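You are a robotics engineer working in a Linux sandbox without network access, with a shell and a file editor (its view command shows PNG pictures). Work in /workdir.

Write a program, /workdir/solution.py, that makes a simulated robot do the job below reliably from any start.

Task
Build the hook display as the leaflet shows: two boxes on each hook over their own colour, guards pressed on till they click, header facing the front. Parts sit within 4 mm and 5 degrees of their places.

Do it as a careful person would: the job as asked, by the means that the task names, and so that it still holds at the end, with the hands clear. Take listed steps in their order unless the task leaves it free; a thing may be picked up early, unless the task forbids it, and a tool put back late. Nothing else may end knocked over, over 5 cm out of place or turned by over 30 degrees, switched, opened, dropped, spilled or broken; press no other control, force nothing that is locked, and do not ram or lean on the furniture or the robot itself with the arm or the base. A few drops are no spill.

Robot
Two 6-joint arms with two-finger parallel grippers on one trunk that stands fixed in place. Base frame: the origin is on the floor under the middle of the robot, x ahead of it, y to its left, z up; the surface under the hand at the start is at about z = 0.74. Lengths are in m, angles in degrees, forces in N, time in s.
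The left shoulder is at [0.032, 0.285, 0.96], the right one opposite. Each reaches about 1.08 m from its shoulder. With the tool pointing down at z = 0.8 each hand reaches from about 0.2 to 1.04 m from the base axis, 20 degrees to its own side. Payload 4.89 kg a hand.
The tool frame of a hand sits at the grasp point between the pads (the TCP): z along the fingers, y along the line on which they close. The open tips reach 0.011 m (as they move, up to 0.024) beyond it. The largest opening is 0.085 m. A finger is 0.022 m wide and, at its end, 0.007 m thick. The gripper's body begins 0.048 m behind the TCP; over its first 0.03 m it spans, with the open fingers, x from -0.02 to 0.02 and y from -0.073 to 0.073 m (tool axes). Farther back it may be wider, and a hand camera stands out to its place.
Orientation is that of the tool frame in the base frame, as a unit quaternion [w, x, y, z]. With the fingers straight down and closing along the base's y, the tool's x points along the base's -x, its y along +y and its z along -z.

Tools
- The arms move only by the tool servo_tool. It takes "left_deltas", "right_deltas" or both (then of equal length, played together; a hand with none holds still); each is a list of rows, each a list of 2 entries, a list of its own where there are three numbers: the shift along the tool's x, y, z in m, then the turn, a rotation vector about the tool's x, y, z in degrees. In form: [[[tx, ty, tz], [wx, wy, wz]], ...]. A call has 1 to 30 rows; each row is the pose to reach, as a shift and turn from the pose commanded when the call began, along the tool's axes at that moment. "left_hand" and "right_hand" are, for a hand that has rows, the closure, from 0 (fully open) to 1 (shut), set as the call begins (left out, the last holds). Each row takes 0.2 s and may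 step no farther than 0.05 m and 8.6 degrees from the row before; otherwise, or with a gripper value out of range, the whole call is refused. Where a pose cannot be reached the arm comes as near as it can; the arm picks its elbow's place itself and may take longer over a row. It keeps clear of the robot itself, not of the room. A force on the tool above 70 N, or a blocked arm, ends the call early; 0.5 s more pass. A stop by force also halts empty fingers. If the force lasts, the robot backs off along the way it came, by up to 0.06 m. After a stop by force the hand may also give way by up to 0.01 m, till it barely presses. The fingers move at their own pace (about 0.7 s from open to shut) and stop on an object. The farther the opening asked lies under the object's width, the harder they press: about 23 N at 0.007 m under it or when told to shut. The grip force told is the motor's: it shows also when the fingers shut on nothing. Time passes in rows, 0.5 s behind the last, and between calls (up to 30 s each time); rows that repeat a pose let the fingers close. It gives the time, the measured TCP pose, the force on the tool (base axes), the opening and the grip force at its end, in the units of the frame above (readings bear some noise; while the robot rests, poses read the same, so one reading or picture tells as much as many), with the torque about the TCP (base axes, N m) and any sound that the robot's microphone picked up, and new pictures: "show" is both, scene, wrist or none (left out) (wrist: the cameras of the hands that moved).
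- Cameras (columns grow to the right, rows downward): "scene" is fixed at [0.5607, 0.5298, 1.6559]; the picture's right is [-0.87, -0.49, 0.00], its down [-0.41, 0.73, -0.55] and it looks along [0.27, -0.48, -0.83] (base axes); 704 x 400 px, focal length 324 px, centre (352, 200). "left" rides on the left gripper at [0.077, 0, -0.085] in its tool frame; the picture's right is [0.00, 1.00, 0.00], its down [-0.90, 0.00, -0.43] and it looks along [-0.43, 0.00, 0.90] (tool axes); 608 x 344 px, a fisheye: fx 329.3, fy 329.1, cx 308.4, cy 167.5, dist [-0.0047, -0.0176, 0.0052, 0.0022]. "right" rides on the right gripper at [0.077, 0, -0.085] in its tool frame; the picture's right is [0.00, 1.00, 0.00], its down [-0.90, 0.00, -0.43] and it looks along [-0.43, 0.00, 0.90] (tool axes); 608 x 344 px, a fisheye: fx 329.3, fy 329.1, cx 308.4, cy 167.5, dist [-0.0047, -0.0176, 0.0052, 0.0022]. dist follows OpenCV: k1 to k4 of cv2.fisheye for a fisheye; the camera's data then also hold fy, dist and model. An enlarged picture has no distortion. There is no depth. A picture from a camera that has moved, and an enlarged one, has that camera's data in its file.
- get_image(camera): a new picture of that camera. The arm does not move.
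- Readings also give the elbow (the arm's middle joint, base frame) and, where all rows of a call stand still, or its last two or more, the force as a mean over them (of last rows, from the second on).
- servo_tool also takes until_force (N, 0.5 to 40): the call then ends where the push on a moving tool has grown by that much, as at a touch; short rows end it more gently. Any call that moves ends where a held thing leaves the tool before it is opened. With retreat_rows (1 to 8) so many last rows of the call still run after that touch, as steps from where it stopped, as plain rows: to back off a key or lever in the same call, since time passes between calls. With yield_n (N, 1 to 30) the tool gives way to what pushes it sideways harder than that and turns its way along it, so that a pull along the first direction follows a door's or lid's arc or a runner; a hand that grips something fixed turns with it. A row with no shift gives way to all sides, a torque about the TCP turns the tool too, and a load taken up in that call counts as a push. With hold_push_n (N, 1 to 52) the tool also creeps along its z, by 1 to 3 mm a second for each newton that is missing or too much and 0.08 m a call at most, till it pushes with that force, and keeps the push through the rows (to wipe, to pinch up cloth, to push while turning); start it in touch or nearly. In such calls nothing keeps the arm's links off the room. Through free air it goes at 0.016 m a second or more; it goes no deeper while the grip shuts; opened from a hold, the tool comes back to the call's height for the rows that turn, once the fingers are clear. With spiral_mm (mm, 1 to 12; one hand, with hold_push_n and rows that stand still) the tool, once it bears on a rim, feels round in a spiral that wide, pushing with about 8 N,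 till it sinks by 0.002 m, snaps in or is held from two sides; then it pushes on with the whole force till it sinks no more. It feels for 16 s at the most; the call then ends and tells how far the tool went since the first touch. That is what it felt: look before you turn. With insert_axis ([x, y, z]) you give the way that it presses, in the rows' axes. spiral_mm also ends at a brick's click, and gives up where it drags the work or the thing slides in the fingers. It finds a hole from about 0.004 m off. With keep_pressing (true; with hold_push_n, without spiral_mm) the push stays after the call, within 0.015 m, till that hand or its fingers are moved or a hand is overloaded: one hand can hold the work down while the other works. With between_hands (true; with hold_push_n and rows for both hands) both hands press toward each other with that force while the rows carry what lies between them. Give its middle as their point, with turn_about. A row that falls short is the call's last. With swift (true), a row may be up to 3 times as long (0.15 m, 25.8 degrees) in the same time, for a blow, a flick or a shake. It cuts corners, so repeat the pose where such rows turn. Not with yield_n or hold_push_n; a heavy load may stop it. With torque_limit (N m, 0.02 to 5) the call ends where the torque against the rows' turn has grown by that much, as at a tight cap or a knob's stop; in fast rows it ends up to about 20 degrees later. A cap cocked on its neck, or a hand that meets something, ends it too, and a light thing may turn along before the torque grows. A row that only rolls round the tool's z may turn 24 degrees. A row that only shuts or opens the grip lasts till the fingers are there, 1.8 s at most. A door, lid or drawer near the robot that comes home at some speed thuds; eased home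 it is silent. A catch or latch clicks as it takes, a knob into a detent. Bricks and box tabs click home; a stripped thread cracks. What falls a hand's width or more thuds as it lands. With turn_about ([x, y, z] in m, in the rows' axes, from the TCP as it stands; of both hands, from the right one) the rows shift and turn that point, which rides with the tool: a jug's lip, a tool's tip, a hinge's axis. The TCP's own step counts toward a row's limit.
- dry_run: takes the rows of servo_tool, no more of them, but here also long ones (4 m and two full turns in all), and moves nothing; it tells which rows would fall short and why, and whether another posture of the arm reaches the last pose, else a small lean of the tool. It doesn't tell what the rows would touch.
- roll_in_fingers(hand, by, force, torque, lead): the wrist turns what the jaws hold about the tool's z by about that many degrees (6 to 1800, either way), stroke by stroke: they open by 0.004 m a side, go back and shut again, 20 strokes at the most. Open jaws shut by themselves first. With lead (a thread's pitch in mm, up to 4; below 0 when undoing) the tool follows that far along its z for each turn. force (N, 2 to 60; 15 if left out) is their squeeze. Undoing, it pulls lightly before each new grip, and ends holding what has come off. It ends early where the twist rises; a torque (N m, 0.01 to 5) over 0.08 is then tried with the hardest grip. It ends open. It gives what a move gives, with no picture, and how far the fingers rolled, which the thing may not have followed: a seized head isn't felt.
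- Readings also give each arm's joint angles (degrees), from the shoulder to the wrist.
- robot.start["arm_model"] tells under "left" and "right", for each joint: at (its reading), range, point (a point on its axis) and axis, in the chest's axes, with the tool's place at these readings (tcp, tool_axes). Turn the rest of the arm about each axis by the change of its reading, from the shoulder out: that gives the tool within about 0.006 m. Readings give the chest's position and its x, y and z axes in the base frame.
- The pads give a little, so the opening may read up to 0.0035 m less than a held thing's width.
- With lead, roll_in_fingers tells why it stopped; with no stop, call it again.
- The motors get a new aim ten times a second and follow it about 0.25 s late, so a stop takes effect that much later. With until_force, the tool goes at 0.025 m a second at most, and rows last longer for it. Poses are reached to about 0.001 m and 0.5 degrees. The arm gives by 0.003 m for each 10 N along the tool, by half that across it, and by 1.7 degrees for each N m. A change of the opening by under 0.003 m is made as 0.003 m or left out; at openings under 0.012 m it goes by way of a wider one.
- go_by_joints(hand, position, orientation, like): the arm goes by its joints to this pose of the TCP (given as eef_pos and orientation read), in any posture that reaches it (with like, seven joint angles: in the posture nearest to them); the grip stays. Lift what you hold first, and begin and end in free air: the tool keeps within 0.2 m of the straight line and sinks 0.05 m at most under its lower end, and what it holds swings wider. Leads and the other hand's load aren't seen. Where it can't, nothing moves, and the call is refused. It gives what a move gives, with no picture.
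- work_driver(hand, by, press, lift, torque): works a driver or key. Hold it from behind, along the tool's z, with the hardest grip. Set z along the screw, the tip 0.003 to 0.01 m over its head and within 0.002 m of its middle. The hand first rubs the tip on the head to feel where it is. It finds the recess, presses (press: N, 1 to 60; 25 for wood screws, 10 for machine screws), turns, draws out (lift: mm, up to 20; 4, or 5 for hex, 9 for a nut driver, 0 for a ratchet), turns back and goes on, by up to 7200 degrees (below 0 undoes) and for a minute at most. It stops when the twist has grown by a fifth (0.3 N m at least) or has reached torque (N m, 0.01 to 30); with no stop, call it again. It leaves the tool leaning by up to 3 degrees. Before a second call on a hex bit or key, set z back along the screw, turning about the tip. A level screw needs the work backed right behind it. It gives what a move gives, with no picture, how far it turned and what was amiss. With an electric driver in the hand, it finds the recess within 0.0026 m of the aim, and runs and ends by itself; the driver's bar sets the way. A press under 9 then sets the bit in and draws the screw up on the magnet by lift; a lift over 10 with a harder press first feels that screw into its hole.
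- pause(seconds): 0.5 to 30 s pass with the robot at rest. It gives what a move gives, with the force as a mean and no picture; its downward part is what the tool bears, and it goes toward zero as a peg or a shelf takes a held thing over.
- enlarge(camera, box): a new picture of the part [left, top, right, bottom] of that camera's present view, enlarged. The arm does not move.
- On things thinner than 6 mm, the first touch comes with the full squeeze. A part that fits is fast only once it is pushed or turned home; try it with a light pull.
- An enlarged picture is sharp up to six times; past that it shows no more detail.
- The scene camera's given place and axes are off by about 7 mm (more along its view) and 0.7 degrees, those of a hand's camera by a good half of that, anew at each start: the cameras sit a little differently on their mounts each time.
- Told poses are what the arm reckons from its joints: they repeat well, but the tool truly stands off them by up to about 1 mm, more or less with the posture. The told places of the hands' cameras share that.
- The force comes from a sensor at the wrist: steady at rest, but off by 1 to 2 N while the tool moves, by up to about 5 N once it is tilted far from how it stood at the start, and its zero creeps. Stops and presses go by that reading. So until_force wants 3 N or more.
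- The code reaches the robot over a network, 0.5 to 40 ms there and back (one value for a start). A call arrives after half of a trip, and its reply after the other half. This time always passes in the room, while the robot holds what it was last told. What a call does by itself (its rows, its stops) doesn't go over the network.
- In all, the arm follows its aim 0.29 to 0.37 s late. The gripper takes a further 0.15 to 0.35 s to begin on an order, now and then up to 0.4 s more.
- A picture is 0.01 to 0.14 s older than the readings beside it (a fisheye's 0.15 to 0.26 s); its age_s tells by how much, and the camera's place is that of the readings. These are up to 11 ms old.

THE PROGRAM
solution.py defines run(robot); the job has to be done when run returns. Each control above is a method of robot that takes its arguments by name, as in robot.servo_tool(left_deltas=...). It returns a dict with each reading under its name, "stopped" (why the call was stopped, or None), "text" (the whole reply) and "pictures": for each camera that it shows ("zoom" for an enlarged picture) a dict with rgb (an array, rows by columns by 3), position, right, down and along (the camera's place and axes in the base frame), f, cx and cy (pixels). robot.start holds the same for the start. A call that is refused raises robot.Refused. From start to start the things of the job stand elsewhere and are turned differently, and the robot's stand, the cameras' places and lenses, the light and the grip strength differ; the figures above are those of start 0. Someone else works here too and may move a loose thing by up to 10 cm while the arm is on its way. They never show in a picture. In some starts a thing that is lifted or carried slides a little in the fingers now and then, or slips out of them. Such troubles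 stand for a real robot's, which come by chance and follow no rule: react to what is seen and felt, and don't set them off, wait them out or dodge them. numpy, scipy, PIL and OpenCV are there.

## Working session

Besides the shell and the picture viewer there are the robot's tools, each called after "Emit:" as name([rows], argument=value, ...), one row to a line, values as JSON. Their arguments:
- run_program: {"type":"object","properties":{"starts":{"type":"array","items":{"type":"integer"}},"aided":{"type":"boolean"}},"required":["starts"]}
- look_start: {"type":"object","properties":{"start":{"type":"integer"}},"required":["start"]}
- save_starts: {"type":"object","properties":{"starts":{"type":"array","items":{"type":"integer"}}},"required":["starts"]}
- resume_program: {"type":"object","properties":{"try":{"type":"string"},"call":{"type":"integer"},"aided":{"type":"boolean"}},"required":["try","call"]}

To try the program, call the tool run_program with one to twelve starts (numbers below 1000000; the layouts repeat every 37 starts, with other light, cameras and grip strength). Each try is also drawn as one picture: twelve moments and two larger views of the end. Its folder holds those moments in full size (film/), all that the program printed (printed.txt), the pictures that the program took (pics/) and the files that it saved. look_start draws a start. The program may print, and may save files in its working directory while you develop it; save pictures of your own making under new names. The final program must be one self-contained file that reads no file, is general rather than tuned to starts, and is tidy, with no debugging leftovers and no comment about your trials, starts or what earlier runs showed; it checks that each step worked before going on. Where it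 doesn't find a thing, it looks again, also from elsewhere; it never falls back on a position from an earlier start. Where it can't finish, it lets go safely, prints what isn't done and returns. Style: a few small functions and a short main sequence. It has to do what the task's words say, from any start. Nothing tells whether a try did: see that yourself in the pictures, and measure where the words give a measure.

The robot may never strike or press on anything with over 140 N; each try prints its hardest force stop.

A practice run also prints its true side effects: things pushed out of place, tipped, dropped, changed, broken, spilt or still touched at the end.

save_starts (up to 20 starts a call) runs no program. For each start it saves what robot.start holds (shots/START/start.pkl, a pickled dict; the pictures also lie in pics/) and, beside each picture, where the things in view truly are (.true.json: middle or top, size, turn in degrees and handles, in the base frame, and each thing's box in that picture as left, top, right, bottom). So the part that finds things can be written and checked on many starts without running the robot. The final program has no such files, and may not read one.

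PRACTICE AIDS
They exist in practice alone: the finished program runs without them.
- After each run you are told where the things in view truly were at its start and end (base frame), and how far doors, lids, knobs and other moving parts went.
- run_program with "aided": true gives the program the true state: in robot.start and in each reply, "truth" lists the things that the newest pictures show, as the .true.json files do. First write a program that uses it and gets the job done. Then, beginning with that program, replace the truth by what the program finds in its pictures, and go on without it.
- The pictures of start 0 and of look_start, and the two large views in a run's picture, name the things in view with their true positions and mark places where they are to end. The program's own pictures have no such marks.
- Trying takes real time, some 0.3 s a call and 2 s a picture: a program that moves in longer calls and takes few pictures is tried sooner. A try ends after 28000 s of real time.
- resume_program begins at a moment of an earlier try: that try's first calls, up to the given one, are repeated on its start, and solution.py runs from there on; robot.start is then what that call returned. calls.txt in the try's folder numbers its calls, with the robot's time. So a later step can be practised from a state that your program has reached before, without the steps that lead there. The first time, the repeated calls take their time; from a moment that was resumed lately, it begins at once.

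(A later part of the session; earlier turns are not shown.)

```bash
cd /workdir && sed -n 1115,1600p solution.py
```

```text
# ---------------------------------------------------------------- choosing grips

@dataclasses.dataclass(eq=False)
class Grip:
    """A way to hold a part: the tool's pose in the part's frame once it is held, and as it arrives to take it."""
    held: np.ndarray
    taken: np.ndarray
    width: float
    opening: float
    cover: float
    cost: float


Plan = collections.namedtuple('Plan', 'cost arm thing start grip take grasp twin')
HOVER, RETREAT = shift(z=-70), shift(z=-55)
SAFE = 0.7 * MM
EASY, HANDY, AWKWARD, RISKY = 4, 6, 10, 20
YAWS = (0, 180, 45, -45, 90, -90, 135, -135)


def grips(point, across, width, opening, depth, leans, aside=0, banks=(0,), skews=(0,), skew_axis=X, cost=0.0):
    """Tool poses in a part's frame that close on a point (millimetres), with the fingers closing along across.

    The tool leans from straight above by each of the leans, the first being the best, and the point lies depth ahead
    of the TCP. A bank turns it round a rod. With a skew it arrives out of line, and the part turns into line as it closes.
    """
    found = []
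    for (rank, lean), roll, bank, skew in itertools.product(enumerate(leans), (0, 180), banks, skews):
        frame = shift(*point) @ turn(Z, 90 * (across is X)) @ turn(X, bank)
        tool = turn(Y, -lean) @ POINT_DOWN @ shift(-aside, 0, -depth) @ turn(Z, roll)
        penalty = 0.15 * rank + abs(bank) / 40 + abs(skew) / 12 + 0.4 * (roll and across is Y)
        found.append(Grip(frame @ tool, frame @ turn(skew_axis, skew) @ tool, width * MM, (opening + abs(skew) // 2) * MM,
                          fingertip(width * MM) - depth * MM, cost + penalty))
    return found


def box_grips():
    """By the sides, the faces or the tab; and spare ones for a box that lies among other things."""
    yield from grips((-3, 0, 54), Y, 50, 68, 12, (35, 45, 25, 55, 65))
    yield from grips((-3, 0, 54), Y, 50, 60, 12, (35, 45, 25), cost=1)
    yield from grips((0, 0, 56), X, 22, 40, 12, (0, 25, -25, 50, -50, 70, -70), cost=2)
    yield from grips((0, 0, 83), Y, 44, 56, 16, (20, 30, 10, 40), cost=2.5)
    for z, side in itertools.product((54, 35, 16), (1, -1)):
        yield from grips((-3 * side, 0, z), Y, 50, 60, 14, side * np.array([90, 70, 110, 130]), cost=5)
        yield from grips((0, -14 * side, z), X, 22, 34, 14, side * np.array([90, 50, 70, 110, 130]), cost=5)
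    for side in (1, -1):
        yield from grips((0, -12 * side, 56), X, 22, 38, 14, side * np.array([50, 35, 65]),
                         skews=(18, -18, 34, -34), skew_axis=Z, cost=5)


def hook_grips():
    """By the rod; and by the saddle or the rod's end for a hook that lies on the table."""
    yield from grips((-34, 0, -31), Y, 5, 22, 14, (25, 40, 10, 55, 75), banks=range(-160, 181, 20))
    for side in (1, -1):
        yield from grips((0, -4 * side, -6), X, 13, 28, 17, side * np.array([45, 30, 60, 10, 80]), cost=2)
        yield from grips((0, -4 * side, -15), X, 13, 24, 17, side * np.array([135, 120, 150, 100]), cost=3)
    yield from grips((-5, 0, -32), Y, 20, 32, 16, (135, 160, 180, -160, -135), cost=4)
    for x in (-34, -65):
        yield from grips((x, 0, -31), Y, 5, 16, 18, (0, 20, -20, 40),
                         banks=(0, 75, -75, 90, -90, 105, -105, 135, -135, 180), cost=2)


def guard_grips():
    """By the sides; and spare ones, by the sides or the ends, for a guard that lies close to something."""
    yield from grips((0, 0, 12), Y, 18, 40, 19, (-30, -45, -20, -60, -75))
    yield from grips((0, 0, 7), Y, 18, 34, 20, (-135, -150, -110), cost=2)
    for z in (15, 5):
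        yield from grips((0, 0, z), Y, 18, 26, 20, (-60, -75, -90, -105, -120), cost=4)
    for aside in (0, 5, -5):
        yield from grips((0, 0, 10), Y, 20, 30, 20, (0,), aside, banks=(90,), cost=3)


def header_grips():
    """By the sign's faces; and by the rail for a header that lies flat."""
    for y in (0, 40, -40, 80, -80):
        yield from grips((0, y, 43), X, 4, 28, 12, (25, -25, 0, 45, -45, 62, -62),
                         skews=(0, 14, -14, 26, -26, 38, -38), cost=abs(y) / 80)
    for y, side in itertools.product((45, -45, 75, -75, 0), (1, -1)):
        yield from grips((9 * side, y, 9), X, 18, 32, 20.5, (20, -20), banks=(90 * side,), cost=3)
        for skew in (0, 6, -6, 13, -13):
            width, depth = 18 + abs(skew) / 6.5, 18.3 if abs(skew) < 10 else 15.5
            yield from grips((9 * side, y, 9), X, width, width + 14, depth, (0,), banks=(90 * side + skew,), skews=(skew,),
                             cost=3 + abs(skew) / 12)


def panel_grips():
    """By the sides of a tab; the second kind is for a panel that lies flat."""
    for y in (-38, 38):
        yield from grips((3, y, 165), Y, 26, 44, 13.5, (45, 55, 35, 65, 75), aside=12.2)
    for y in (-38, 38):
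        yield from grips((-3, y, 165), Y, 26, 40, 15, (90, 80), aside=13, cost=3)


GRIPS = {PANEL: list(panel_grips()), HOOK: list(hook_grips()), GUARD: list(guard_grips()), HEADER: list(header_grips()),
         **dict.fromkeys(BOXES.values(), list(box_grips()))}
BACKSTOPS = {kind: [grip for point in points
                    for grip in grips(point, Y, 0, 0, 11, (12, 20, 28, 36), 12.3, (0, 15, -15, 30, -30))]
             for kind, points in ((HOOK, [(6.5, 0, 0)]), (PANEL, [(3, 38, 179), (3, -38, 179)]))}


def tightness(room):
    return (4 * MM / room) ** 2


def alternatives(kind):
    """The turns after which a part is just as before. The header's two faces differ."""
    return kind.twins[:1] if kind is HEADER else kind.twins


def takes(world, arm, thing, grip, obstacles):
    """The ways in which an arm can come to hold a thing by a grip, as (cost, tool pose, grip as it turns out).

    Where the fingers would scrape the ground, they hold the thing that much higher up.
    """
    found = []
    for twin in alternatives(thing.kind):
        T = thing.pose @ twin @ grip.taken
        if T[2, 2] > -0.2 or arm.joints(T) is None:
            continue
        fingers = corners(T @ np.concatenate([hand_cuboids(gap)[:12] for gap in (grip.width, grip.opening)]))
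        rise = max(0, (world.ground(fingers) + 1.5 * MM - fingers[:, 2]).max())
        change = pose(rise * T[2, :3])
        if -change[2, 3] > max(0, grip.cover - 3 * MM) or norm(change[:2, 3]) > 6 * MM:
            continue
        T = T @ change
        room = min(arm.room_along([T, T @ HOVER], grip.opening, obstacles), arm.room(T, grip.width, obstacles))
        if room > SAFE and clearance(T @ hand_cuboids(grip.opening), thing.cuboids()) > 0:
            stretch = max(0, 30 - np.degrees(arm.joints(T)[2])) / 6
            actual = dataclasses.replace(grip, held=grip.held @ change) if rise else grip
            found.append((tightness(room) + 100 * rise + stretch, T, actual))
    return found


def deliveries(arm, kind, grip, way, obstacles):
    """The ways in which an arm can take a part along these poses and let go, as (cost, twin, last tool pose)."""
    found = []
    for twin in alternatives(kind):
        tools = [T @ twin @ grip.held for T in way[::-1]]
        last = tools[0]
        if last[2, 2] < 0.1 and (room := arm.room_along([last, last @ RETREAT], letting_go(grip), obstacles)) > SAFE:
            room = min(room, arm.room_along(tools, grip.width, obstacles))
            if room > SAFE:
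                found.append((tightness(room), twin, last))
    return found


def letting_go(grip):
    return grip.width + 11 * MM


def choices(world, kind):
    """Every grip on a kind of part with either arm, the best first."""
    return list(itertools.product(sorted(GRIPS[kind], key=lambda grip: grip.cost), world.arms))


def best_plan(world, things, way, among=None, holder=NOTHING):
    """The best way to pick up one of the things and take it along these poses, or None.

    Things near the display go first, since it hems them in as it grows.
    """
    best, kind = None, things[0].kind
    round_the_place = world.obstacles(*things[:len(things) == 1])
    ends = functools.cache(lambda arm, grip: deliveries(arm, kind, grip, way, round_the_place))
    distances = [norm(thing.centre()[:2] - way[-1][:2, 3]) for thing in things]
    for grip, arm in choices(world, kind) if among is None else among:
        if best and best.cost < grip.cost + 0.8:
            break
        for thing, distance in zip(things, distances) if ends(arm, grip) else ():
            for cost, T, actual in takes(world, arm, thing, grip, np.concatenate([world.obstacles(thing), holder])):
                for more, twin, end in ends(arm, actual):
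                    turning, reaching_across = np.abs(arm.joints(T) - arm.joints(end)).sum(), abs(T[1, 3] - arm.base[1])
                    total = grip.cost + cost + more + 0.3 * turning + 2 * reaching_across + 6 * (distance - min(distances))
                    total += 2 * max(0, world.failures[arm, grip] - 1)
                    if not best or total < best.cost:
                        best = Plan(total, arm, thing, thing.pose, grip, T, inv(actual.held), twin)
    return best


def ranked_spots(world, thing):
    """Places on the table, those first that leave room for a thing and the hand within easy reach."""
    spots = spots_in(world.table, -110, 160, -480, 420, 30)
    reach = norm(thing.kind.hull.max_bound - thing.kind.centre) + 0.06
    obstacles = world.solids(thing)
    room = np.array([clearance(pose(spot)[None] @ block(-1, 1, -1, 1, 0, 200), obstacles, reach) for spot in spots])
    return spots[np.argsort(-20 * room + norm(spots - thing.centre(), axis=1) + 3 * np.maximum(0, spots[:, 0] - 0.82))]


def free_spots(world, thing):
    """The best few places to set a thing down, well apart."""
    chosen = []
    for spot in ranked_spots(world, thing):
        if len(chosen) < 4 and all(norm(spot - other) > 0.12 for other in chosen):
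            chosen.append(spot)
    return chosen


def lowering(place):
    return [shift(z=25) @ place, place]


def resting_places(world, thing):
    """Poses in which a thing could be set down on the table."""
    for spot, posture, yaw in itertools.product(free_spots(world, thing), thing.kind.postures, YAWS):
        place = pose(spot) @ turn(Z, yaw) @ posture
        if clearance(place @ thing.kind.cuboids, world.solids(thing)) > 0.012:
            yield place


def usable_choices(world, thing, way):
    """The grips and arms that can lift a thing as it lies, and those that can take it along these poses."""
    obstacles, every = world.obstacles(thing), choices(world, thing.kind)
    return ([(grip, arm) for grip, arm in every if takes(world, arm, thing, grip, obstacles)],
            [(grip, arm) for grip, arm in every if deliveries(arm, thing.kind, grip, way, obstacles)])


def plan_from(world, thing, place, *arguments):
    """The best plan for a thing if it stood at this pose."""
    now, thing.pose = thing.pose, place
    plan = best_plan(world, [thing], *arguments)
    thing.pose = now
    return plan


def turned_over(thing, place):
    """Whether a thing would have another side up at this pose."""
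    return norm((place @ alternatives(thing.kind))[:, 2, :3] - thing.pose[2, :3], axis=1).min() > 0.3


def staging(world, thing, way):
    """A plan to set a thing down so that it can be taken anew, and where; or None. If no one move helps, any change will do."""
    lifting, delivering = usable_choices(world, thing, way)
    options = []
    for place in resting_places(world, thing):
        if plan := best_plan(world, [thing], lowering(place), lifting):
            onward = plan_from(world, thing, place, way, delivering)
            any_change = RISKY + world.dice.random() - turned_over(thing, place)
            options.append((min(onward.cost, any_change) if onward else any_change, plan, place))
            if options[-1][0] < AWKWARD:
                break
    return min(options, key=lambda option: option[0])[1:] if options else None


def easy_to_grip(world, thing, obstacles):
    return any(grip.cost + cost < HANDY for grip, arm in choices(world, thing.kind) if grip.cost < HANDY
               for cost, _, _ in takes(world, arm, thing, grip, obstacles))


def clearing(world, thing, obstacles):
    """A plan to move a thing, the same way up, to where these obstacles leave an easy grip on it, and where; or None."""
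    lifting = [(grip, arm) for grip, arm in choices(world, thing.kind) if takes(world, arm, thing, grip, world.obstacles(thing))]
    for place in resting_places(world, thing):
        if not turned_over(thing, place) and easy_to_grip(world, Thing(thing.kind, place), obstacles):
            plan = best_plan(world, [thing], lowering(place), lifting)
            if plan and plan.cost < RISKY:
                return plan, place
    return None


def handover(world, thing, way):
    """A plan to hold a thing up, where, and a plan for the other hand to take it from there along these poses; or None."""
    lifting, delivering = usable_choices(world, thing, way)
    beside_the_foot = [apply(world.table, np.array([0, y, 0.02])) for y in (0.26, -0.26)]
    spots = sorted(free_spots(world, thing) + beside_the_foot, key=lambda spot: abs(spot[1]))
    for height, spot, tilt, yaw in itertools.product((0.1, 0.2), spots, (45, -45, 20, -20), YAWS):
        place = pose(spot + height * Z) @ turn(Z, yaw) @ turn(Y, tilt)
        roomy = clearance(place @ thing.kind.cuboids, world.obstacles(thing)) > 0.02
        if roomy and (first := best_plan(world, [thing], [place], lifting)):
            holder = widened(first.arm.shape(place @ inv(first.grasp), WIDEST), 2 * ARM_MARGIN)
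            other_hand = [(grip, arm) for grip, arm in delivering if arm is not first.arm]
            second = plan_from(world, thing, place, way, other_hand, holder)
            if second and second.cost < AWKWARD:
                return first, place, second
    return None


def top_points(thing):
    """The middle of a thing's highest face, and points near that face's edges and corners."""
    cuboid = max(thing.cuboids(), key=lambda cuboid: cuboid[2, 3] + np.abs(cuboid[2, :3]).sum())
    half = norm(cuboid[:3, :3], axis=0)
    up = np.argmax(np.abs(cuboid[2, :3]) / half)
    local = np.array(list(itertools.product((-1, 0, 1), repeat=3))) * np.maximum(0, 1 - 0.016 / half)
    local[:, up] = np.sign(cuboid[2, up])
    return apply(cuboid, np.unique(local, axis=0))


def dragging(world, thing):
    """An arm, a pose in which its fingertips bear on a thing, and a shift that drags the thing into the open; or None."""
    obstacles, points = world.obstacles(thing), top_points(thing)
    tools = [turn(Z, yaw) @ turn(Y, -lean) @ POINT_DOWN @ shift(8 * (lean > 0), 0, -24) @ turn(Z, roll)
             for lean, yaw, roll in itertools.product(range(0, 61, 15), range(-90, 91, 30), (0, 180))]
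    touches = [(point, arm, T) for point in points for T in pose(point) @ tools for arm in world.arms
               if arm.room_along([T, shift(z=12) @ T, shift(z=12) @ T @ RETREAT], 0, obstacles) > 3 * MM]
    touches.sort(key=lambda touch: touch[2][2, 2] + 0.1 * world.dice.random())
    for brushing, spot in itertools.product((0, 0.012), ranked_spots(world, thing)):
        pull = (spot - thing.centre()) * [1, 1, 0]
        swept = pose(np.linspace(0.2 * pull, pull, 12) + 3 * MM * Z)[:, None] @ thing.cuboids()
        if norm(pull) > 0.05 and clearance(swept.reshape(-1, 4, 4), obstacles) > -brushing:
            for point, arm, T in touches:
                leading = (point - thing.centre()) @ unit(pull) > -0.01
                if leading and arm.room_along([T, pose(pull) @ T, pose(pull + 0.03 * Z) @ T], 0, obstacles) > 3 * MM:
                    return arm, T, pull
    return None


# ---------------------------------------------------------------- handling

IN_THE_FINGERS = freedom(4, 1, 4, 1.2, 5, 1.5)
SLID = freedom(10, 2.5, 10, 5, 12, 4)
LIFTS = {PANEL: 0.035, HOOK: 0.045}


def reach(arm, take, grip):
    """Feels forward from a hover to a grip's pose."""
    arm.grip = grip
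    if abs(arm.gap - grip.opening) > 2 * MM:
        arm.set_gap(grip.opening)
    arm.go([take @ shift(z=-45)])
    if arm.follow([take], step=0.005, until_force=9) and apart(arm.tool, take)[0] > 2.5 * MM:
        raise Trouble('the fingers met something on their way')
    arm.follow([take])


def close_on(arm, kind):
    """Shuts the fingers, gently on a carton, and checks that the part is between them."""
    width = arm.grip.width
    arm.set_gap(width - 4 * MM if kind in BOXES.values() else 0)
    if abs(arm.gap - width) > 2.4 * MM:
        raise Trouble(f'the fingers shut at {arm.gap / MM:.1f} mm instead of {width / MM:.0f} mm')


def open_fingers(arm, place=None):
    """Opens a little. With a place, the hand goes there meanwhile."""
    arm.held = None
    arm.servo([arm.aim if place is None else place], max(letting_go(arm.grip), arm.gap + 4 * MM))


def withdraw(arm):
    arm.grip = None
    arm.go([arm.aim @ RETREAT], step=0.012)


def let_go(arm):
    open_fingers(arm)
    withdraw(arm)


def hover_over(world, plan):
    """Brings the open hand to where it starts to reach for a thing."""
    arm = plan.arm
    if arm.room(plan.take @ HOVER, arm.gap, world.obstacles()) < 5 * MM:
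        world.set_gap(arm, plan.grip.opening)
    world.move(arm, plan.take @ HOVER, [plan.take])
    world.set_gap(arm, max(plan.grip.opening, 0.06))


def grab(plan):
    """Grips a thing where it has last been seen."""
    arm, thing = plan.arm, plan.thing
    reach(arm, thing.pose @ inv(plan.start) @ plan.take, plan.grip)
    close_on(arm, thing.kind)
    arm.held, arm.grasp, arm.held_gap, arm.taken_from = thing, plan.grasp, arm.gap, arm.tool @ plan.grasp


def take_hold(world, plan):
    """Takes a last look at a thing from above it and grips it. If the other hand holds it, that one then lets go."""
    arm, thing = plan.arm, plan.thing
    hover_over(world, plan)
    view = world.picture(arm)
    if arm.other.held:
        see_in_hand(world, arm.other, [view, world.picture(arm.other)])
    elif not thing.on_display and len(visible_samples(thing.kind, thing.pose, view, world.solids(thing))) > 12:
        if not world.refit(thing, [view], freedom(2.5, 2.5, 0.4, 0.5, 0.5, 3)):
            raise Trouble(f'the {thing.kind.name} is not where it was')
    if gone := world.missing(view, thing):
        raise Trouble(f'a {gone[0].kind.name} is not where it was')
    grab(plan)
    if arm.other.held:
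        let_go(arm.other)


def pick_up(world, plan, lift=None):
    take_hold(world, plan)
    plan.arm.go([pose(LIFTS.get(plan.thing.kind, 0.02) * Z if lift is None else lift) @ plan.arm.aim], step=0.012)


def hold_up(world, plan, place):
    """Picks a thing up and holds it at this pose."""
    pick_up(world, plan)
    world.move(plan.arm, place @ inv(plan.grasp))


def carry(arm, places, **options):
    """Moves the held thing through these poses."""
    return arm.follow([place @ inv(arm.grasp) for place in places], **options)


def see_in_hand(world, arm, views):
    """Measures how the held thing sits in the fingers, and tells whether it could."""
    faint = 0.3 if arm.held.kind is GUARD else 0.4
    seen = any(world.refit(arm.held, views, spread, arm.tool @ shift(z=12), least)
               for spread, least in ((IN_THE_FINGERS, None), (SLID, None), (IN_THE_FINGERS, faint)))
    arm.grasp = inv(arm.tool) @ arm.held.pose
    return seen


def set_down(world, arm, place):
    """Lowers the held thing until it stands at this pose, and lets go."""
    if not arm.held.on_display:
        above = pose(LIFTS.get(arm.held.kind, 0.025) * Z) @ place
        world.move(arm, above @ inv(arm.grasp), [place @ inv(arm.grasp)])
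        see_in_hand(world, arm, [world.picture(arm, arm.held.outline())])
        carry(arm, [above], step=0.01)
    carry(arm, [place], step=0.004, until_force=7)
    let_go(arm)


def drag(world, thing, arm, touch, pull):
    """Drags a thing over the table under the shut fingertips, and looks for it again."""
    above = shift(z=12) @ touch
    world.set_gap(arm, 0)
    world.move(arm, above @ RETREAT, [touch, pose(pull) @ touch])
    arm.set_gap(0)
    arm.go([above], step=0.012)
    arm.follow([shift(z=-6) @ touch], step=0.002, until_force=6)
    stroke = between(arm.aim, pose(pull) @ arm.aim, np.linspace(-0.25, 1, 30).clip(0))
    arm.servo(stroke, hold_push_n=11, insert_axis=(-touch[2, :3]).tolist())
    arm.aim = arm.tool
    arm.go([shift(z=25) @ arm.aim], step=0.012)
    world.forget(thing)
    search_table(world, overviews(world))
    if world.known_at(thing.kind, thing.pose):
        raise Trouble(f'the {thing.kind.name} did not come along')


def back_up(world, arm, hook):
    """Puts the shut fingers just behind a hook, or else behind a tab near it, where they take the push on its rod."""
    other_arm = world.in_the_way(arm)
    options = [(grip.cost + cost + 80 * abs((inv(hook.pose) @ T)[1, 3]), T, grip)
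               for thing in (hook, world.all(PANEL)[0]) for grip in BACKSTOPS[thing.kind]
               for cost, T, _ in takes(world, arm, thing, grip, np.concatenate([world.obstacles(thing), other_arm]))]
    if not options:
        raise Trouble('the panel cannot be backed up')
    _, take, grip = min(options, key=lambda option: option[0])
    world.set_gap(arm, 0)
    world.move(arm, take @ RETREAT)
    reach(arm, take, grip)


def put_away(world, arm):
    """Sets the held thing down where it was taken, or else on a free spot; failing that, on whatever lies below it."""
    thing = arm.held
    grip = dataclasses.replace(arm.grip, held=inv(arm.grasp))
    others = (place @ twin for place in resting_places(world, thing) if not thing.on_display
              for _, twin, _ in deliveries(arm, thing.kind, grip, lowering(place), world.obstacles(thing))[:1])
    supported = thing.on_display or apply(arm.taken_from, thing.kind.hull.points)[:, 2].min() < TABLE + 0.03
    for place in itertools.chain([arm.taken_from] * int(supported), itertools.islice(others, 5)):
        try:
            return set_down(world, arm, place)
        except Trouble as trouble:
            if not arm.held:
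                raise
            print(f'Could not set the {thing.kind.name} down there: {trouble}.')
    arm.follow([shift(z=-300) @ arm.aim], step=0.005, until_force=7)
    thing.doubtful = True
    let_go(arm)


def free_hands(world):
    """Draws empty hands back from what they were at, and puts a held thing away."""
    for arm in sorted(world.arms, key=lambda arm: arm.held is not None):
        if arm.held:
            put_away(world, arm)
        elif arm.grip:
            let_go(arm)


# ---------------------------------------------------------------- the leaflet

CREEP = 1.0


class Step:
    """One part's place on the display, and the way there as shifts from it: a hover, further stations and a last push.
```

```bash
cd /workdir && sed -n 1598,1964p solution.py
```

```text
class Step:
    """One part's place on the display, and the way there as shifts from it: a hover, further stations and a last push.

    From the last station on, the part stays on the display if it is let go. Boxes work their way forward on the rods:
    their place is CREEP millimetres to the rear for each guard still to be pressed, and they are hung with a lead.
    """

    def __init__(self, name, kind, base, offset, stations, lead=0.0, guards=()):
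        self.name, self.kind, self.base, self.offset = name, kind, base, offset
        self.stations, self.lead, self.guards = stations, lead, guards
        self.thing, self.done, self.clicked, self.corrections = None, False, False, 0

    def goal(self):
        base = self.base.thing.pose if self.base.thing else self.base.goal()
        return base @ shift(x=CREEP * sum(not guard.clicked for guard in self.guards)) @ self.offset

    def approach(self):
        """The shifts to go through. A part that sits amiss only has to be drawn straight out."""
        stations = [T for T in self.stations if not self.thing or norm(T[:2, 3]) < 2 * MM]
        return shift(x=self.lead) @ np.array(stations)

    def outline(self, thing):
        """Points on a thing, on this place and, for a guard, on its hook."""
        things = [thing, Thing(self.kind, self.goal())] + [self.base.thing] * (self.kind is GUARD)
        return np.concatenate([thing.outline() for thing in things])

    def error(self):
        """How far the part is from its place, in millimetres along the place's axes and in degrees."""
        off = inv(self.goal()) @ self.thing.pose
        tilt = np.degrees(np.arccos(np.clip(off[2, 2], -1, 1)))
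        angle = tilt if self.kind is GUARD else np.degrees(norm(rotvec_of(off @ alternatives(self.kind)), axis=1).min())
        return (apply(off, self.kind.centre) - self.kind.centre) / MM, angle

    def fits(self, distance=4.0, angle=5.0):
        offset, tilt = self.error()
        return self.clicked if self.kind is GUARD else norm(offset) < distance and tilt < angle

    def settled(self):
        """Whether the part fits with some margin, or is as near as correcting it has been able to get it."""
        return self.fits(2.7 + 0.3 * self.corrections, 3.8) or self.corrections >= 4 and self.fits(7, 10)


def leaflet_stages(foot, colours):
    """The leaflet's steps. Those within a stage may be done in any order.

    The panel leans forward against its stop, so what goes over its top is aimed a little to the rear, where it gives.
    """
    start = Step('foot', FOOT, None, None, [])
    start.thing, start.done = foot, True
    panel = Step('panel', PANEL, start, shift(40, 0, 16), [shift(z=z) for z in (40, 10, -1.5)])
    over_the_top = [shift(-22, 0, 32)] + [shift(1.3, 0, z) for z in (30, 9, -1.5)]
    hooks = [Step(f'hook over {colour}', HOOK, panel, shift(0, y, 160), over_the_top) for y, colour in zip(HOOK_PLACES, colours)]
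    guards = [Step(f'guard over {colour}', GUARD, hook, shift(-73, 0, -31) @ turn(Y, -90), [shift(z=24), shift(z=-12)])
              for hook, colour in zip(hooks, colours)]
    rear, front = ([Step(f'{name} {colour} box', BOXES[colour], hook, shift(x, 0, -115.3),
                         [shift(-110 - x, 0, 4), shift(z=4), shift(z=1.5)], lead, guards)
                    for hook, colour in zip(hooks, colours)]
                   for name, x, lead in (('rear', -28.5, 0.9), ('front', -52.7, 0.5)))
    header = Step('header', HEADER, panel, shift(z=165), [shift(0.7, 0, z) for z in (24, 7, -1)])
    return [[panel], hooks, rear, front, guards, [header]]


def open_steps(stages):
    """What is left to do in the first stage that is not finished."""
    return next(filter(None, ([step for step in stage if not step.done] for stage in stages)), [])


# ---------------------------------------------------------------- checking the display

NEAR_ITS_PLACE = freedom(3, 3, 3, 2, 2, 2)
ALONG_THE_ROD = freedom(7, 2, 2, 3, 3, 4)


def register(world, base, views):
    """Fits the foot or the panel to the pictures, and sets each picture right by it. A larger shift has to fit well."""
    spread = freedom(0.6, 0.6, about_y=0.4 * (base.kind is PANEL), about_z=0.25)
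    attempts = ((1, 0.7), (3, 0.7), (8, 0.7), (1, 0.42))
    if not any(world.refit(base, views, scale * spread, base.pose, least) for scale, least in attempts):
        raise Trouble(f'the {base.kind.name} is not where it was')
    for view in views:
        seen = refine(base.kind, base.pose, [view], world.solids(base), freedom(1, 1, 1), np.eye(4))
        view.told = base.pose @ inv(seen) @ view.told


def both_views(world, step, thing):
    """A picture of a thing and its place from each hand."""
    views = [world.picture(arm, step.outline(thing)) for arm in world.arms]
    register(world, world.all(FOOT if step.kind is PANEL else PANEL)[0], views)
    return views


def plumb(hook):
    """A hook's pose without its roll about the rod, which what hangs on the rod does not share."""
    return hook @ pose(ROD_TIP, -np.arcsin(hook[2, 1]) * X) @ pose(-ROD_TIP)


def check(world, step, views):
    """Looks at how a step's part sits. It is forgotten if it is not there, and counts as loose if it faces the back."""
    thing = step.thing
    seen = any(world.refit(thing, views, spread) for spread in (NEAR_ITS_PLACE, ALONG_THE_ROD))
    if seen and step.kind is HEADER:
        turn_print_forward(world, thing, views)
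    step.done = step.clicked or seen and step.settled()
    if step.done and step.kind is HOOK:
        thing.pose = plumb(thing.pose)
    if not step.done and not (seen and step.error()[1] < 30):
        step.thing, thing.on_display = None, False
        if not seen:
            world.forget(thing)


def find_on_the_way(world, step, views):
    """Looks whether a part that is lacking has come to rest in its place or on the last stretch to it."""
    hover = step.stations[0]
    seeds = step.goal() @ between(np.eye(4), hover, np.linspace(0, 0.8, 2 + int(norm(hover[:3, 3]) / 0.015)))
    step.thing = world.find_near(step.kind, seeds, views, ALONG_THE_ROD, 0.1)
    if step.thing:
        step.thing.on_display = True
        check(world, step, views)


def inspect(world, stages):
    """Looks at the display from both sides, and checks every part on it that nothing has been built on."""
    steps = [step for stage in stages for step in stage]
    foot = world.all(FOOT)[0]
    views = world.look_round(apply(foot.pose, slab(-60, 50, -120, 120, 30, 230)), 0.34, ((70, 58), (20, 34)))
    bases = [step.base for step in steps if step.thing]
    register(world, steps[0].thing if steps[0] in bases else foot, views)
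    for step in steps[::-1]:
        if step.thing and step not in bases:
            check(world, step, views)
    for step in open_steps(stages):
        if not step.thing and world.lacks(step.kind):
            find_on_the_way(world, step, views)
    for rear, front in zip(*stages[2:4]):
        boxes = sorted(filter(None, (rear.thing, front.thing)), key=lambda box: -box.pose[0, 3])
        for step, box in itertools.zip_longest((rear, front), boxes):
            step.thing = box
            step.done = box is not None and step.settled()


def recover(world, stages):
    """Frees the hands and finds out how everything stands now."""
    free_hands(world)
    views = overviews(world)
    check_things(world, views)
    inspect(world, stages)
    search_table(world, views)


# ---------------------------------------------------------------- building

PATIENCE, ROUNDS = 16, 70


def lower_in(arm, way):
    """Takes the held part from the hover to its seat and opens the fingers, unless it is stopped early on."""
    if not carry(arm, way[:-1], step=0.005, settle=0, until_force=9) or apart(arm.held.pose, way[-2])[0] < 3 * MM:
        carry(arm, way[-1:], step=0.004, until_force=9)
        open_fingers(arm)


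def press_home(world, step, arm, way):
    """Presses a guard on until it clicks, against the other hand, and then opens the fingers.

    It is done in one brisk stroke if possible, since the boxes creep along a rod while a held thing touches it.
    Further strokes follow only as long as the push grows.
    """
    hover = way[0]
    carry(arm, [hover])
    back_up(world, arm.other, step.base.thing)
    resting, push = arm.force, 0
    for depth in (33, 36, 39, 42, 45):
        carry(arm, [hover @ shift(z=-depth)], step=0.007, settle=0)
        step.clicked = 'snap' in arm.heard or 'click' in arm.heard
        if step.clicked:
            return open_fingers(arm, hover @ shift(z=-24) @ inv(arm.grasp))
        before, push = push, norm(arm.force - resting)
        if not before + 1.5 < push < 48:
            break
    carry(arm, [hover], step=0.006)
    raise Trouble(f'the {step.name} did not click')


def watch(world, step, plan, tools):
    """Pictures of a part and its place from both hands. The free one keeps clear of these poses of the other."""
    free, thing = plan.arm.other, plan.thing
    busy = np.concatenate([T @ hand_cuboids(letting_go(plan.grip)) for T in (*tools, tools[-1] @ RETREAT)])
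    direction = (25, 62) if step.kind is HEADER else (75, 50)
    if not world.aim_camera(free, step.outline(thing), world.solids(thing), 0.3, *direction, keep_off=busy):
        raise Trouble(f'the {free.name} camera cannot get to a place to look from')
    return both_views(world, step, thing)


def insert(world, step, plan, stations):
    """Lines the held part up with its place, seen from both hands, and puts it in."""
    arm = plan.arm
    for miss in ((0, 0), (0, 0), (-2, -1), (2, 1), (-2, 1), (2, -1)):
        views = watch(world, step, plan, step.goal() @ stations @ plan.twin @ inv(arm.grasp))
        if not see_in_hand(world, arm, views):
            raise Trouble(f'the {step.kind.name} does not show in the fingers')
        way = list(step.goal() @ shift(*miss) @ stations @ plan.twin)
        if step.kind is GUARD:
            press_home(world, step, arm, way)
        else:
            lower_in(arm, way)
        if not arm.held:
            return
        print(f'The {step.name} met resistance; lining it up again.')
        carry(arm, [T for T in way[-2::-1] if apart(T, way[0])[0] <= apart(arm.held.pose, way[0])[0]], step=0.008)
    raise Trouble(f'the {step.kind.name} does not go in')


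def rehang(world, step, plan, stations):
    """Moves a box along its rod. It is measured beforehand, so that it is held for as short a time as possible."""
    arm = plan.arm
    hover_over(world, plan)
    views = watch(world, step, plan, [plan.take, *step.goal() @ stations @ plan.twin @ inv(plan.grasp)])
    world.refit(plan.thing, views, NEAR_ITS_PLACE)
    grab(plan)
    carry(arm, [shift(z=4) @ arm.taken_from, *step.goal() @ stations @ plan.twin], step=0.005)
    open_fingers(arm)


def put_in_place(world, step, plan):
    """Takes a part to its place, or sets it right there, and looks at how it sits."""
    arm, thing, stations = plan.arm, plan.thing, step.approach()
    step.corrections += step.thing is not None
    if not step.thing:
        pick_up(world, plan)
        tools = step.goal() @ stations @ plan.twin @ inv(arm.grasp)
        world.move(arm, tools[0], tools[1:])
        insert(world, step, plan, stations)
    elif step.kind in BOXES.values():
        rehang(world, step, plan, stations)
    else:
        pick_up(world, plan, step.goal()[:3, 2] * stations[-2, 2, 3])
        insert(world, step, plan, stations)
    thing.on_display, step.thing = True, thing
    if step.clicked:
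        thing.pose = step.goal() @ plan.twin
    withdraw(arm)
    free_hands(world)
    check(world, step, both_views(world, step, thing))
    if not step.thing:
        raise Trouble(f'the {step.kind.name} is not in its place')


@contextlib.contextmanager
def trying(world, plan):
    """If what is done by a plan fails, that counts against its grip, and its thing has to be looked for anew."""
    try:
        yield
    except Trouble:
        world.failures[plan.arm, plan.grip] += 1
        plan.thing.doubtful = True
        raise


def move_aside(world, plan, place):
    with trying(world, plan):
        pick_up(world, plan)
        set_down(world, plan.arm, place @ plan.twin)


def make_room(world, stages):
    """Moves a part aside that the display would hem in by the time its turn comes. Tells whether it did."""
    used, built = [], []
    for stage in stages:
        steps = [step for step in stage if not step.thing]
        parts = [thing for thing in world.things if not thing.on_display and any(thing.kind is step.kind for step in steps)]
        used += parts
        later = np.concatenate([world.obstacles(*used), *built])
        for thing in parts:
            if built and not easy_to_grip(world, thing, later) and (cleared := clearing(world, thing, later)):
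                move_aside(world, *cleared)
                return True
        built += [step.goal() @ step.kind.cuboids for step in steps]
    return False


def regrip(world, step, thing, way):
    """Passes on, sets down or drags out a part that no single grip takes to its place. Tells whether there was a way."""
    if thing.kind is HEADER and thing.pose[2, 2] < 0.5 and (passing := handover(world, thing, way)):
        first, place, second = passing
        with trying(world, first), trying(world, second):
            hold_up(world, first, place)
            put_in_place(world, step, second)
    elif staged := staging(world, thing, way):
        move_aside(world, *staged)
    elif stroke := dragging(world, thing):
        drag(world, thing, *stroke)
    else:
        return False
    return True


def work_with(world, steps, parts):
    """Does whichever of these steps is the easiest with these loose parts. Tells whether anything could be done."""
    options = []
    for step in steps:
        things = [step.thing] if step.thing else [thing for thing in parts if thing.kind is step.kind]
        way = [*(step.goal() @ step.approach()[:-1]), step.goal() @ shift(x=step.lead)]
        if things:
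            options.append((best_plan(world, things, way), step, things, way))
            if options[-1][0] and options[-1][0].cost < EASY:
                break
    options.sort(key=lambda option: option[0].cost if option[0] else 100 + world.dice.random())
    for plan, step, things, way in options:
        if not step.thing and not (plan and plan.cost < RISKY):
            if any(regrip(world, step, thing, way) for thing in world.dice.permutation(things)):
                return True
        if plan:
            with trying(world, plan):
                put_in_place(world, step, plan)
            return True
    return False


def work_on(world, steps):
    """Does one of these steps. Parts that have fallen by the foot go first, before they are hemmed in."""
    loose = [thing for thing in world.things if not thing.on_display]
    fallen = [thing for thing in loose if clearance(thing.cuboids(), world.all(FOOT)[0].cuboids()) < 0.012]
    if not work_with(world, steps, fallen) and not work_with(world, steps, loose):
        raise Trouble(f'no part for the {steps[0].name} has been found that can be gripped')


def build(world, stages):
    """Works through the leaflet until an inspection finds every part in its place, looking again after each setback."""
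    setbacks, unsure = 0, False
    for _ in range(ROUNDS):
        try:
            if unsure:
                recover(world, stages)
                unsure = False
            if not open_steps(stages):
                inspect(world, stages)
                if not open_steps(stages):
                    return
            if not make_room(world, stages):
                work_on(world, open_steps(stages))
        except (Trouble, ValueError, world.robot.Refused) as trouble:
            print(f'Setback: {trouble}.')
            setbacks, unsure = setbacks + 1, True
            if setbacks > PATIENCE:
                return


def stand_clear(world):
    """Lets go of everything and takes both hands away. Each hand gets a second chance once the other has gone."""
    for action, subject in [(free_hands, world)] + [(world.park, arm) for arm in world.arms * 2]:
        try:
            action(subject)
        except (Trouble, ValueError, world.robot.Refused) as trouble:
            print(f'While standing clear: {trouble}.')


def run(robot):
    world = World(robot)
    try:
        stages = leaflet_stages(*survey(world))
        build(world, stages)
        undone = [step.name for stage in stages for step in stage if not (step.done and step.fits())]
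    except (Trouble, ValueError, robot.Refused) as trouble:
        undone = [f'the whole display, as {trouble}']
    stand_clear(world)
    print('Not done: ' + ', '.join(undone) if undone else 'The display is built.')
```

```bash
cd /workdir && cat src/z_debug.py && cat mk.sh && cat off.py && cat t5b.py
```

```text
# ================================================================ development overlay (not part of the final program)
import pickle, time as _time, traceback, builtins
np.set_printoptions(precision=1, suppress=True, linewidth=200)
_BS = sum(BACKSTOPS.values(), [])
_D = dict(calls=0, truth={}, shots=[], clock=0, t0=_time.time(), log=[], short=[])
_NAMES = {'teal box': 'lens wipes box', 'yellow box': 'shoe wipes box', 'red box': 'stain wipes box', 'panel': 'peg panel',
          'hook': 'display hook', 'guard': 'tip guard', 'header': 'header sign', 'foot': 'display foot'}
def _log(*a):
    _D['log'].append('%3d %3.0fs ' % (_D['calls'], _D['clock']) + ' '.join(map(str, a)))
    open('log.txt', 'a').write(_D['log'][-1] + '\n')
def print(*a, **k):
    if str(a[0]).startswith('Setback'):
        _D['same'] = _D.get('same', 0) + 1 if _D.get('prev') == a else 0; _D['prev'] = a
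        if _D['same'] >= 3: globals()['PATIENCE'] = 0
    _log('>>>', *a); _D['short'].append('%d %s' % (_D['calls'], ' '.join(map(str, a)).replace('Setback: the ', '!').replace(' out of the fingers', '')[:70]))
def _terr(thing):
    T = [t for t in _D.get('last') or [] if t['name'] == _NAMES.get(thing.kind.name, thing.kind.name)]
    if not T: return ''
    t = min(T, key=lambda t: norm(thing.centre() - t['centre']))
    return 'E %s tilt %s' % ((thing.centre() - t['centre']) * 1e3, t['tilt'])
class _Robot:
    def __init__(s, robot): s.r = robot; s.start = robot.start; s.Refused = robot.Refused
    def __getattr__(s, name):
        def call(**k):
            r = getattr(s.r, name)(**k); _D['calls'] += 1; _D['clock'] = r.get('clock', _D['clock'])
            if r.get('truth'): _D['last'] = r['truth']
            if name == 'enlarge': _D['pic'] = r['pictures']['zoom']
            if r.get('stopped'): _log('   stopped:', r['stopped'][11:95])
            if 'heard:' in r['text']: _log('   heard:', r['text'].partition('heard:')[2][:60].split('\n')[0])
            return r
        return call
def _state(s):
    i = lambda t: None if t is None or t not in s.things else s.things.index(t)
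    gi = lambda a: None if a.grip is None else [(k.name, n) for k, G in list(GRIPS.items()) + [(FOOT, _BS)] for n, g in enumerate(G) if g is a.grip][0]
    return dict(no=_D['calls'], errors={a.name: a.mount_error for a in s.arms}, tools={a.name: a.tool for a in s.arms}, gaps={a.name: a.gap for a in s.arms},
        furniture=s.furniture, table=s.table, things=[(t.kind.name, t.pose, t.on_display, t.doubtful) for t in s.things],
        lost=[(t.kind.name, t.pose) for t in s.lost], truth=_D.get('last'), colours=_D.get('colours'),
        arms={a.name: dict(aim=a.aim, mount=a.mount, lens={k: x for k, x in a.lens.items() if k != 'rgb'}, white_balance=a.white_balance, grasp=a.grasp, held_gap=a.held_gap,
                           taken_from=a.taken_from, held=i(a.held), grip=gi(a)) for a in s.arms},
        steps=[(i(st.thing), st.done, st.clicked) for stage in _D.get('stages', []) for st in stage])
_picture = World.picture
def _p(s, arm, points=None):
    v = _picture(s, arm, points); v.no = _D['calls']
    _D['shots'].append(dict(_state(s), arm=arm.name, pic={k: x for k, x in _D['pic'].items() if k != 'rgb'}, body=v.robot_body, balance=arm.white_balance))
    return v
World.picture = _p
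_fit = fit
def fit(*a, **k):
    r = _fit(*a, **k); _D['q'] = r[1]; return r
_refit = World.refit
def _r(s, thing, views, spread, frame=None, least=None):
    before = thing.pose.copy(); c = thing.centre(); ok = _refit(s, thing, views, spread, frame, least)
    if len(views) < 6 or not ok:
        _log('   refit', thing.kind.name, [v.no for v in views], 'q %.2f' % _D['q'], 'ok' if ok else 'FAILED', (thing.centre() - c) * 1e3, np.degrees(rotvec_of(thing.pose @ inv(before))), _terr(thing))
    return ok
World.refit = _r
def _wrap(name, before=None, after=None):
    f = globals()[name]
    def g(*a, **k):
        if before: before(*a, **k)
        r = f(*a, **k)
        if after: after(r, *a, **k)
        return r
    globals()[name] = g
def _mark(w, tag): _D.setdefault('states', []).append(dict(_state(w), tag=tag))
def _checked(r, w, step, views):
    _log('CHECK', step.name, *((step.error()[0], '%.1f deg' % step.error()[1]) if step.thing else ['gone']), 'done' if step.done else 'NOT DONE')
    if not step.done: print('amiss', step.name, *((step.error()[0], '%.1f' % step.error()[1]) if step.thing else ['gone']))
_wrap('pick_up', lambda w, p, *a: _log('PICK', p.thing.kind.name, p.arm.name, 'grip', [g is p.grip for g in GRIPS[p.thing.kind]].index(True), 'cost %.1f' % p.cost, p.thing.centre() * 1e3),
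      lambda r, w, p, *a: _log('   gap %.1f' % (p.arm.gap * 1e3), 'force', p.arm.force))
_wrap('rehang', lambda w, st, p, *a: _log('REHANG', st.name, p.arm.name, 'grip', [g is p.grip for g in GRIPS[p.thing.kind]].index(True)))
_wrap('hold_up', lambda w, p, place: print('handover'))
_wrap('drag', lambda w, t, arm, T, pull: print('drag', t.kind.name, arm.name, (pull * 1e3).astype(int)))
_wrap('set_down', lambda w, arm, place: print('set down', arm.held.kind.name))
_wrap('open_fingers', lambda arm, *a: _log('   open', arm.name, arm.held and arm.held.pose[:3, 3] * 1e3, arm.force))
_wrap('back_up', None, lambda r, w, arm, hook: _log('   backstop', arm.name, [g is arm.grip for g in _BS].index(True), arm.force))
_wrap('check', None, _checked)
_wrap('survey', None, lambda r, w: (_D.update(colours=r[1]), _log('SURVEY', r[1], [t.kind.name[:3] for t in w.things], [a.mount_error * [1e3, 1e3, 1e3, 57, 57, 57] for a in w.arms])))
_wrap('leaflet_stages', None, lambda r, *a: _D.update(stages=r))
_wrap('work_on', lambda w, steps: _mark(w, 'work'))
_wrap('inspect', lambda w, st: (_mark(w, 'inspect'), _log('INSPECT')))
_wrap('find', None, lambda r, kind, *a, **k: _log('   find', kind.name, [((t.centre() * 1e3).astype(int).tolist(), _terr(t), np.round(t.pose[2, :3], 1).tolist()) for t in r]))
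_find_near = World.find_near
def _fn(s, kind, *a, **k):
    t = _find_near(s, kind, *a, **k); _log('   near', kind.name, t and ((t.centre() * 1e3).astype(int).tolist(), _terr(t))); return t
World.find_near = _fn
_wrap('recover', lambda w, st: (_mark(w, 'recover'), _log('RECOVER')), lambda r, w, st: _log('   lacking', [k.name for k in STOCK if w.lacks(k)]))
_carry = carry
def carry(arm, places, **k):
    r = _carry(arm, places, **k)
    if arm.held and (arm.held.kind is GUARD or r): _log('     at', (arm.held.pose - places[-1])[:3, 3] * 1e3, arm.force, arm.held.pose[:3, 3] * 1e3)
    return r
def restore(robot, folder, no):
    """The world and the stages as they were at call `no` of an earlier try."""
    saved = pickle.load(open(f'/workdir/runs/{folder}/shots.pkl', 'rb'))
    s = [s for s in saved['states'] + saved['shots'] if s['no'] == no][0]
    robot.start = dict(robot.start, pictures={n: dict(right=X, down=Y, along=Z, position=X) for n in ('left', 'right')})
    w = World(robot); kinds = {k.name: k for k in list(STOCK) + [FOOT]}
    w.furniture, w.table = s['furniture'], s['table']
    for name, T, on, dropped in s['things']:
        w.things.append(Thing(kinds[name], T)); w.things[-1].on_display = on; w.things[-1].doubtful = dropped and folder > '018'
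    w.lost = [Thing(kinds[name], T) for name, T in s['lost']]
    for a in w.arms:
        a.__dict__.update(s['arms'][a.name]); a.mount_error = s['errors'][a.name]
        a.held = None if a.held is None else w.things[a.held]
        a.grip = a.grip and (_BS if a.grip[0] == 'foot' else GRIPS[kinds[a.grip[0]]])[min(a.grip[1], len(GRIPS.get(kinds[a.grip[0]], _BS)) - 1)]
    stages = leaflet_stages(w.all(FOOT)[0], s['colours'])
    for st, (i, done, clicked) in zip([st for stage in stages for st in stage], s['steps']):
        st.thing, st.done, st.clicked = None if i is None else w.things[i], done, clicked
    _D.update(calls=no, colours=s['colours'])
    return w, stages
def _score(robot):
    """Worst true error of each kind of part against the foot, mm."""
    T = {(t['name'], tuple(t['centre'])): t for c in ('scene', 'left', 'right') for t in robot.get_image(camera=c).get('truth') or []}.values()
    foot = [t for t in T if t['name'] == 'display foot'] or [t for s in _D['shots'] for t in s['truth'] or [] if t['name'] == 'display foot'][-1:]
    if not foot: return ''
    if not any(t['name'] == 'header sign' for t in T): T = _D['last']
    F = inv(pose(foot[0]['centre']) @ turn(Z, foot[0]['yaw'] + 90)); out = []
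    for key, places in (('panel', [(40, 0, 82.5)]), ('hook', [(1, y, 133.5) for y in HOOK_PLACES]), ('box', [(x, y, 84) for x in (12.5, -12) for y in HOOK_PLACES]),
                        ('guard', [(-43, y, 122) for y in HOOK_PLACES]), ('header', [(40, 0, 186)])):
        P = [apply(F, np.array(t['centre'])) * 1e3 for t in T if t['name'].split()[-1] == key or t['name'].split()[0] == key == 'header']
        E = [min((p - q for p in P), key=norm) for q in places] if P else []
        out.append(key + ' ' + (' '.join('%.0f' % e[0] for e in E) + ' ' if key == 'box' else '') + '%.1f' % max(map(norm, E), default=-1))
    return 'TRUE ' + '; '.join(out)
_run = run
def run(robot):
    try: _run(_Robot(robot)); builtins.print(_score(robot))
    except Exception: builtins.print(traceback.format_exc()[-900:])
    builtins.print(' | '.join(_D['short'])[:400], '...', _D['short'][-1:] if len(' | '.join(_D['short'])) > 400 else '', '| real %.0f s' % (_time.time() - _D['t0']))
    pickle.dump(dict(shots=_D['shots'], states=_D.get('states', [])), open('shots.pkl', 'wb'))
#!/bin/bash
# mk.sh [final] : builds solution.py from src/
cd /workdir; if [ "$1" = final ]; then cat src/[a-h]_*.py > solution.py; else cat src/[a-h]_*.py src/z_debug.py $1 > solution.py; fi; python3 -m py_compile solution.py && wc -l solution.py
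# offline access to saved states of a try
import pickle, glob, json, time, sys, os, builtins
os.chdir('/tmp')
for f in sorted(glob.glob('/workdir/src/[a-h]_*.py')) + ['/workdir/src/z_debug.py']: exec(compile(open(f).read(), f, 'exec'))
print = builtins.print
def _log(*a):
    if VERBOSE: print(*a)
VERBOSE = False
class Dummy:
    start = pickle.load(open('/workdir/shots/0/start.pkl', 'rb'))
@functools.cache
def saved(folder): return pickle.load(open(f'/workdir/runs/{folder}/shots.pkl', 'rb'))
def state(folder, no):
    w, stages = restore(Dummy(), folder, no); S = saved(folder); s = [s for s in S['states'] + S['shots'] if s['no'] == no][0]
    for a in w.arms: a.tool, a.gap = s['tools'][a.name], s['gaps'][a.name]
    return w, stages
def view(w, folder, no):
    shots = saved(folder)['shots']; i = [s['no'] for s in shots].index(no); s = shots[i]
    files = sorted(glob.glob(f'/workdir/runs/{folder}/pics/*_zoom.png'), key=lambda f: int(f.split('/')[-1].split('_')[0]))
    rgb = cv2.imread(files[i - len(shots)])[..., ::-1]
    arm = w.arms[s['arm'] == 'right']; arm.white_balance = s['balance']
    v = View(dict(s['pic'], rgb=rgb, position=apply(s['tools'][s['arm']], CAMERA_PLACE)), arm, s['body']); v.rgb = np.ascontiguousarray(rgb); v.no = no; v.truth = s['truth']; return v
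def draw(view, things, scale=1, crop=None):
    im = cv2.resize(view.rgb, None, fx=scale, fy=scale, interpolation=cv2.INTER_CUBIC)
    for t in things:
        s = visible_samples(t.kind, t.pose, view, np.concatenate([NOTHING] + [o.cuboids() for o in things if o is not t]))
        if not len(s): continue
        a, b = (view.project(apply(t.pose, t.kind.points[s] + d * t.kind.tangents[s]))[0] for d in (-0.0008, 0.0008))
        for p, q in zip(a, b): cv2.line(im, *(tuple((((e + .5) * scale - .5) * 16).astype(int).tolist()) for e in (p, q)), (255, 0, 255), 1, cv2.LINE_AA, 4)
    if crop is not None:
        c = (view.project(np.array(crop[0])[None])[0][0] * scale).astype(int); h = crop[1]
        im = np.pad(im, ((2000, 2000), (2000, 2000), (0, 0)))[c[1] + 2000 - h:c[1] + 2000 + h, c[0] + 2000 - h:c[0] + 2000 + h]
    return im
def sheet(ims, cols, scale=1):
    ims = list(ims)
    while len(ims) % cols: ims.append(np.zeros_like(ims[0]))
    m = np.vstack([np.hstack(ims[i:i + cols]) for i in range(0, len(ims), cols)])
    cv2.imwrite('/workdir/v/m.png', cv2.resize(m, None, fx=scale, fy=scale, interpolation=cv2.INTER_AREA)[:, :, ::-1])
def blockers(w, arm, T, gap, *skip):
    q = arm.joints(T)
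    if q is None: return 'unreachable'
    H = np.concatenate([T @ hand_cuboids(round(gap, 3)), arm.links(q)]); out = []
    for t in [t for t in w.things if t not in skip] + [None]:
        C = w.furniture if t is None else t.cuboids()
        c = [(clearance(H[i:i + 1], C), i) for i in range(len(H))]
        if min(c)[0] < 0.002: out.append((t.kind.name if t else 'furniture', round(min(c)[0] * 1e3, 1), min(c)[1]))
    return out
def grid(ims, cols, width=520):
    ims = [cv2.resize(im, (width, int(width * im.shape[0] / im.shape[1])), interpolation=cv2.INTER_AREA) for im in ims]
    h = max(i.shape[0] for i in ims); sheet([np.pad(i, ((0, h - i.shape[0]), (0, 0), (0, 0))) for i in ims], cols)
exec(open('/workdir/off.py').read())
seen=set()
def move_aside(w,plan,place):
    out.append('%s %s->%s %s c%.1f'%(plan.thing.kind.name,((plan.thing.centre()-w.table[:3,3])[:2]*1e3).astype(int),((place[:3,3]-w.table[:3,3])[:2]*1e3).astype(int),plan.arm.name[0],plan.cost)); plan.thing.pose=place
_cl=clearing
def clearing(w,t,o):
    r=_cl(w,t,o)
    if not r: out.append('STUCK '+t.kind.name+str(((t.centre()-w.table[:3,3])[:2]*1e3).astype(int)))
    return r
for f in sorted(glob.glob('/workdir/runs/*/shots.pkl'))[::-1]:
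    f=f.split('/')[-2]; lay=int(f.split('start')[1])%37
    if lay in seen or f<'019' or lay not in (11,20,23,31,27): continue
    try: S=saved(f); no=S['states'][0]['no']; assert no<50; w,st=state(f,no)
    except Exception as e: continue
    seen.add(lay); out=[]; t=time.time()
    for _ in range(4):
        if not make_room(w,st): break
    print(lay,f,out,'%.1fs'%(time.time()-t)); saved.cache_clear()
```

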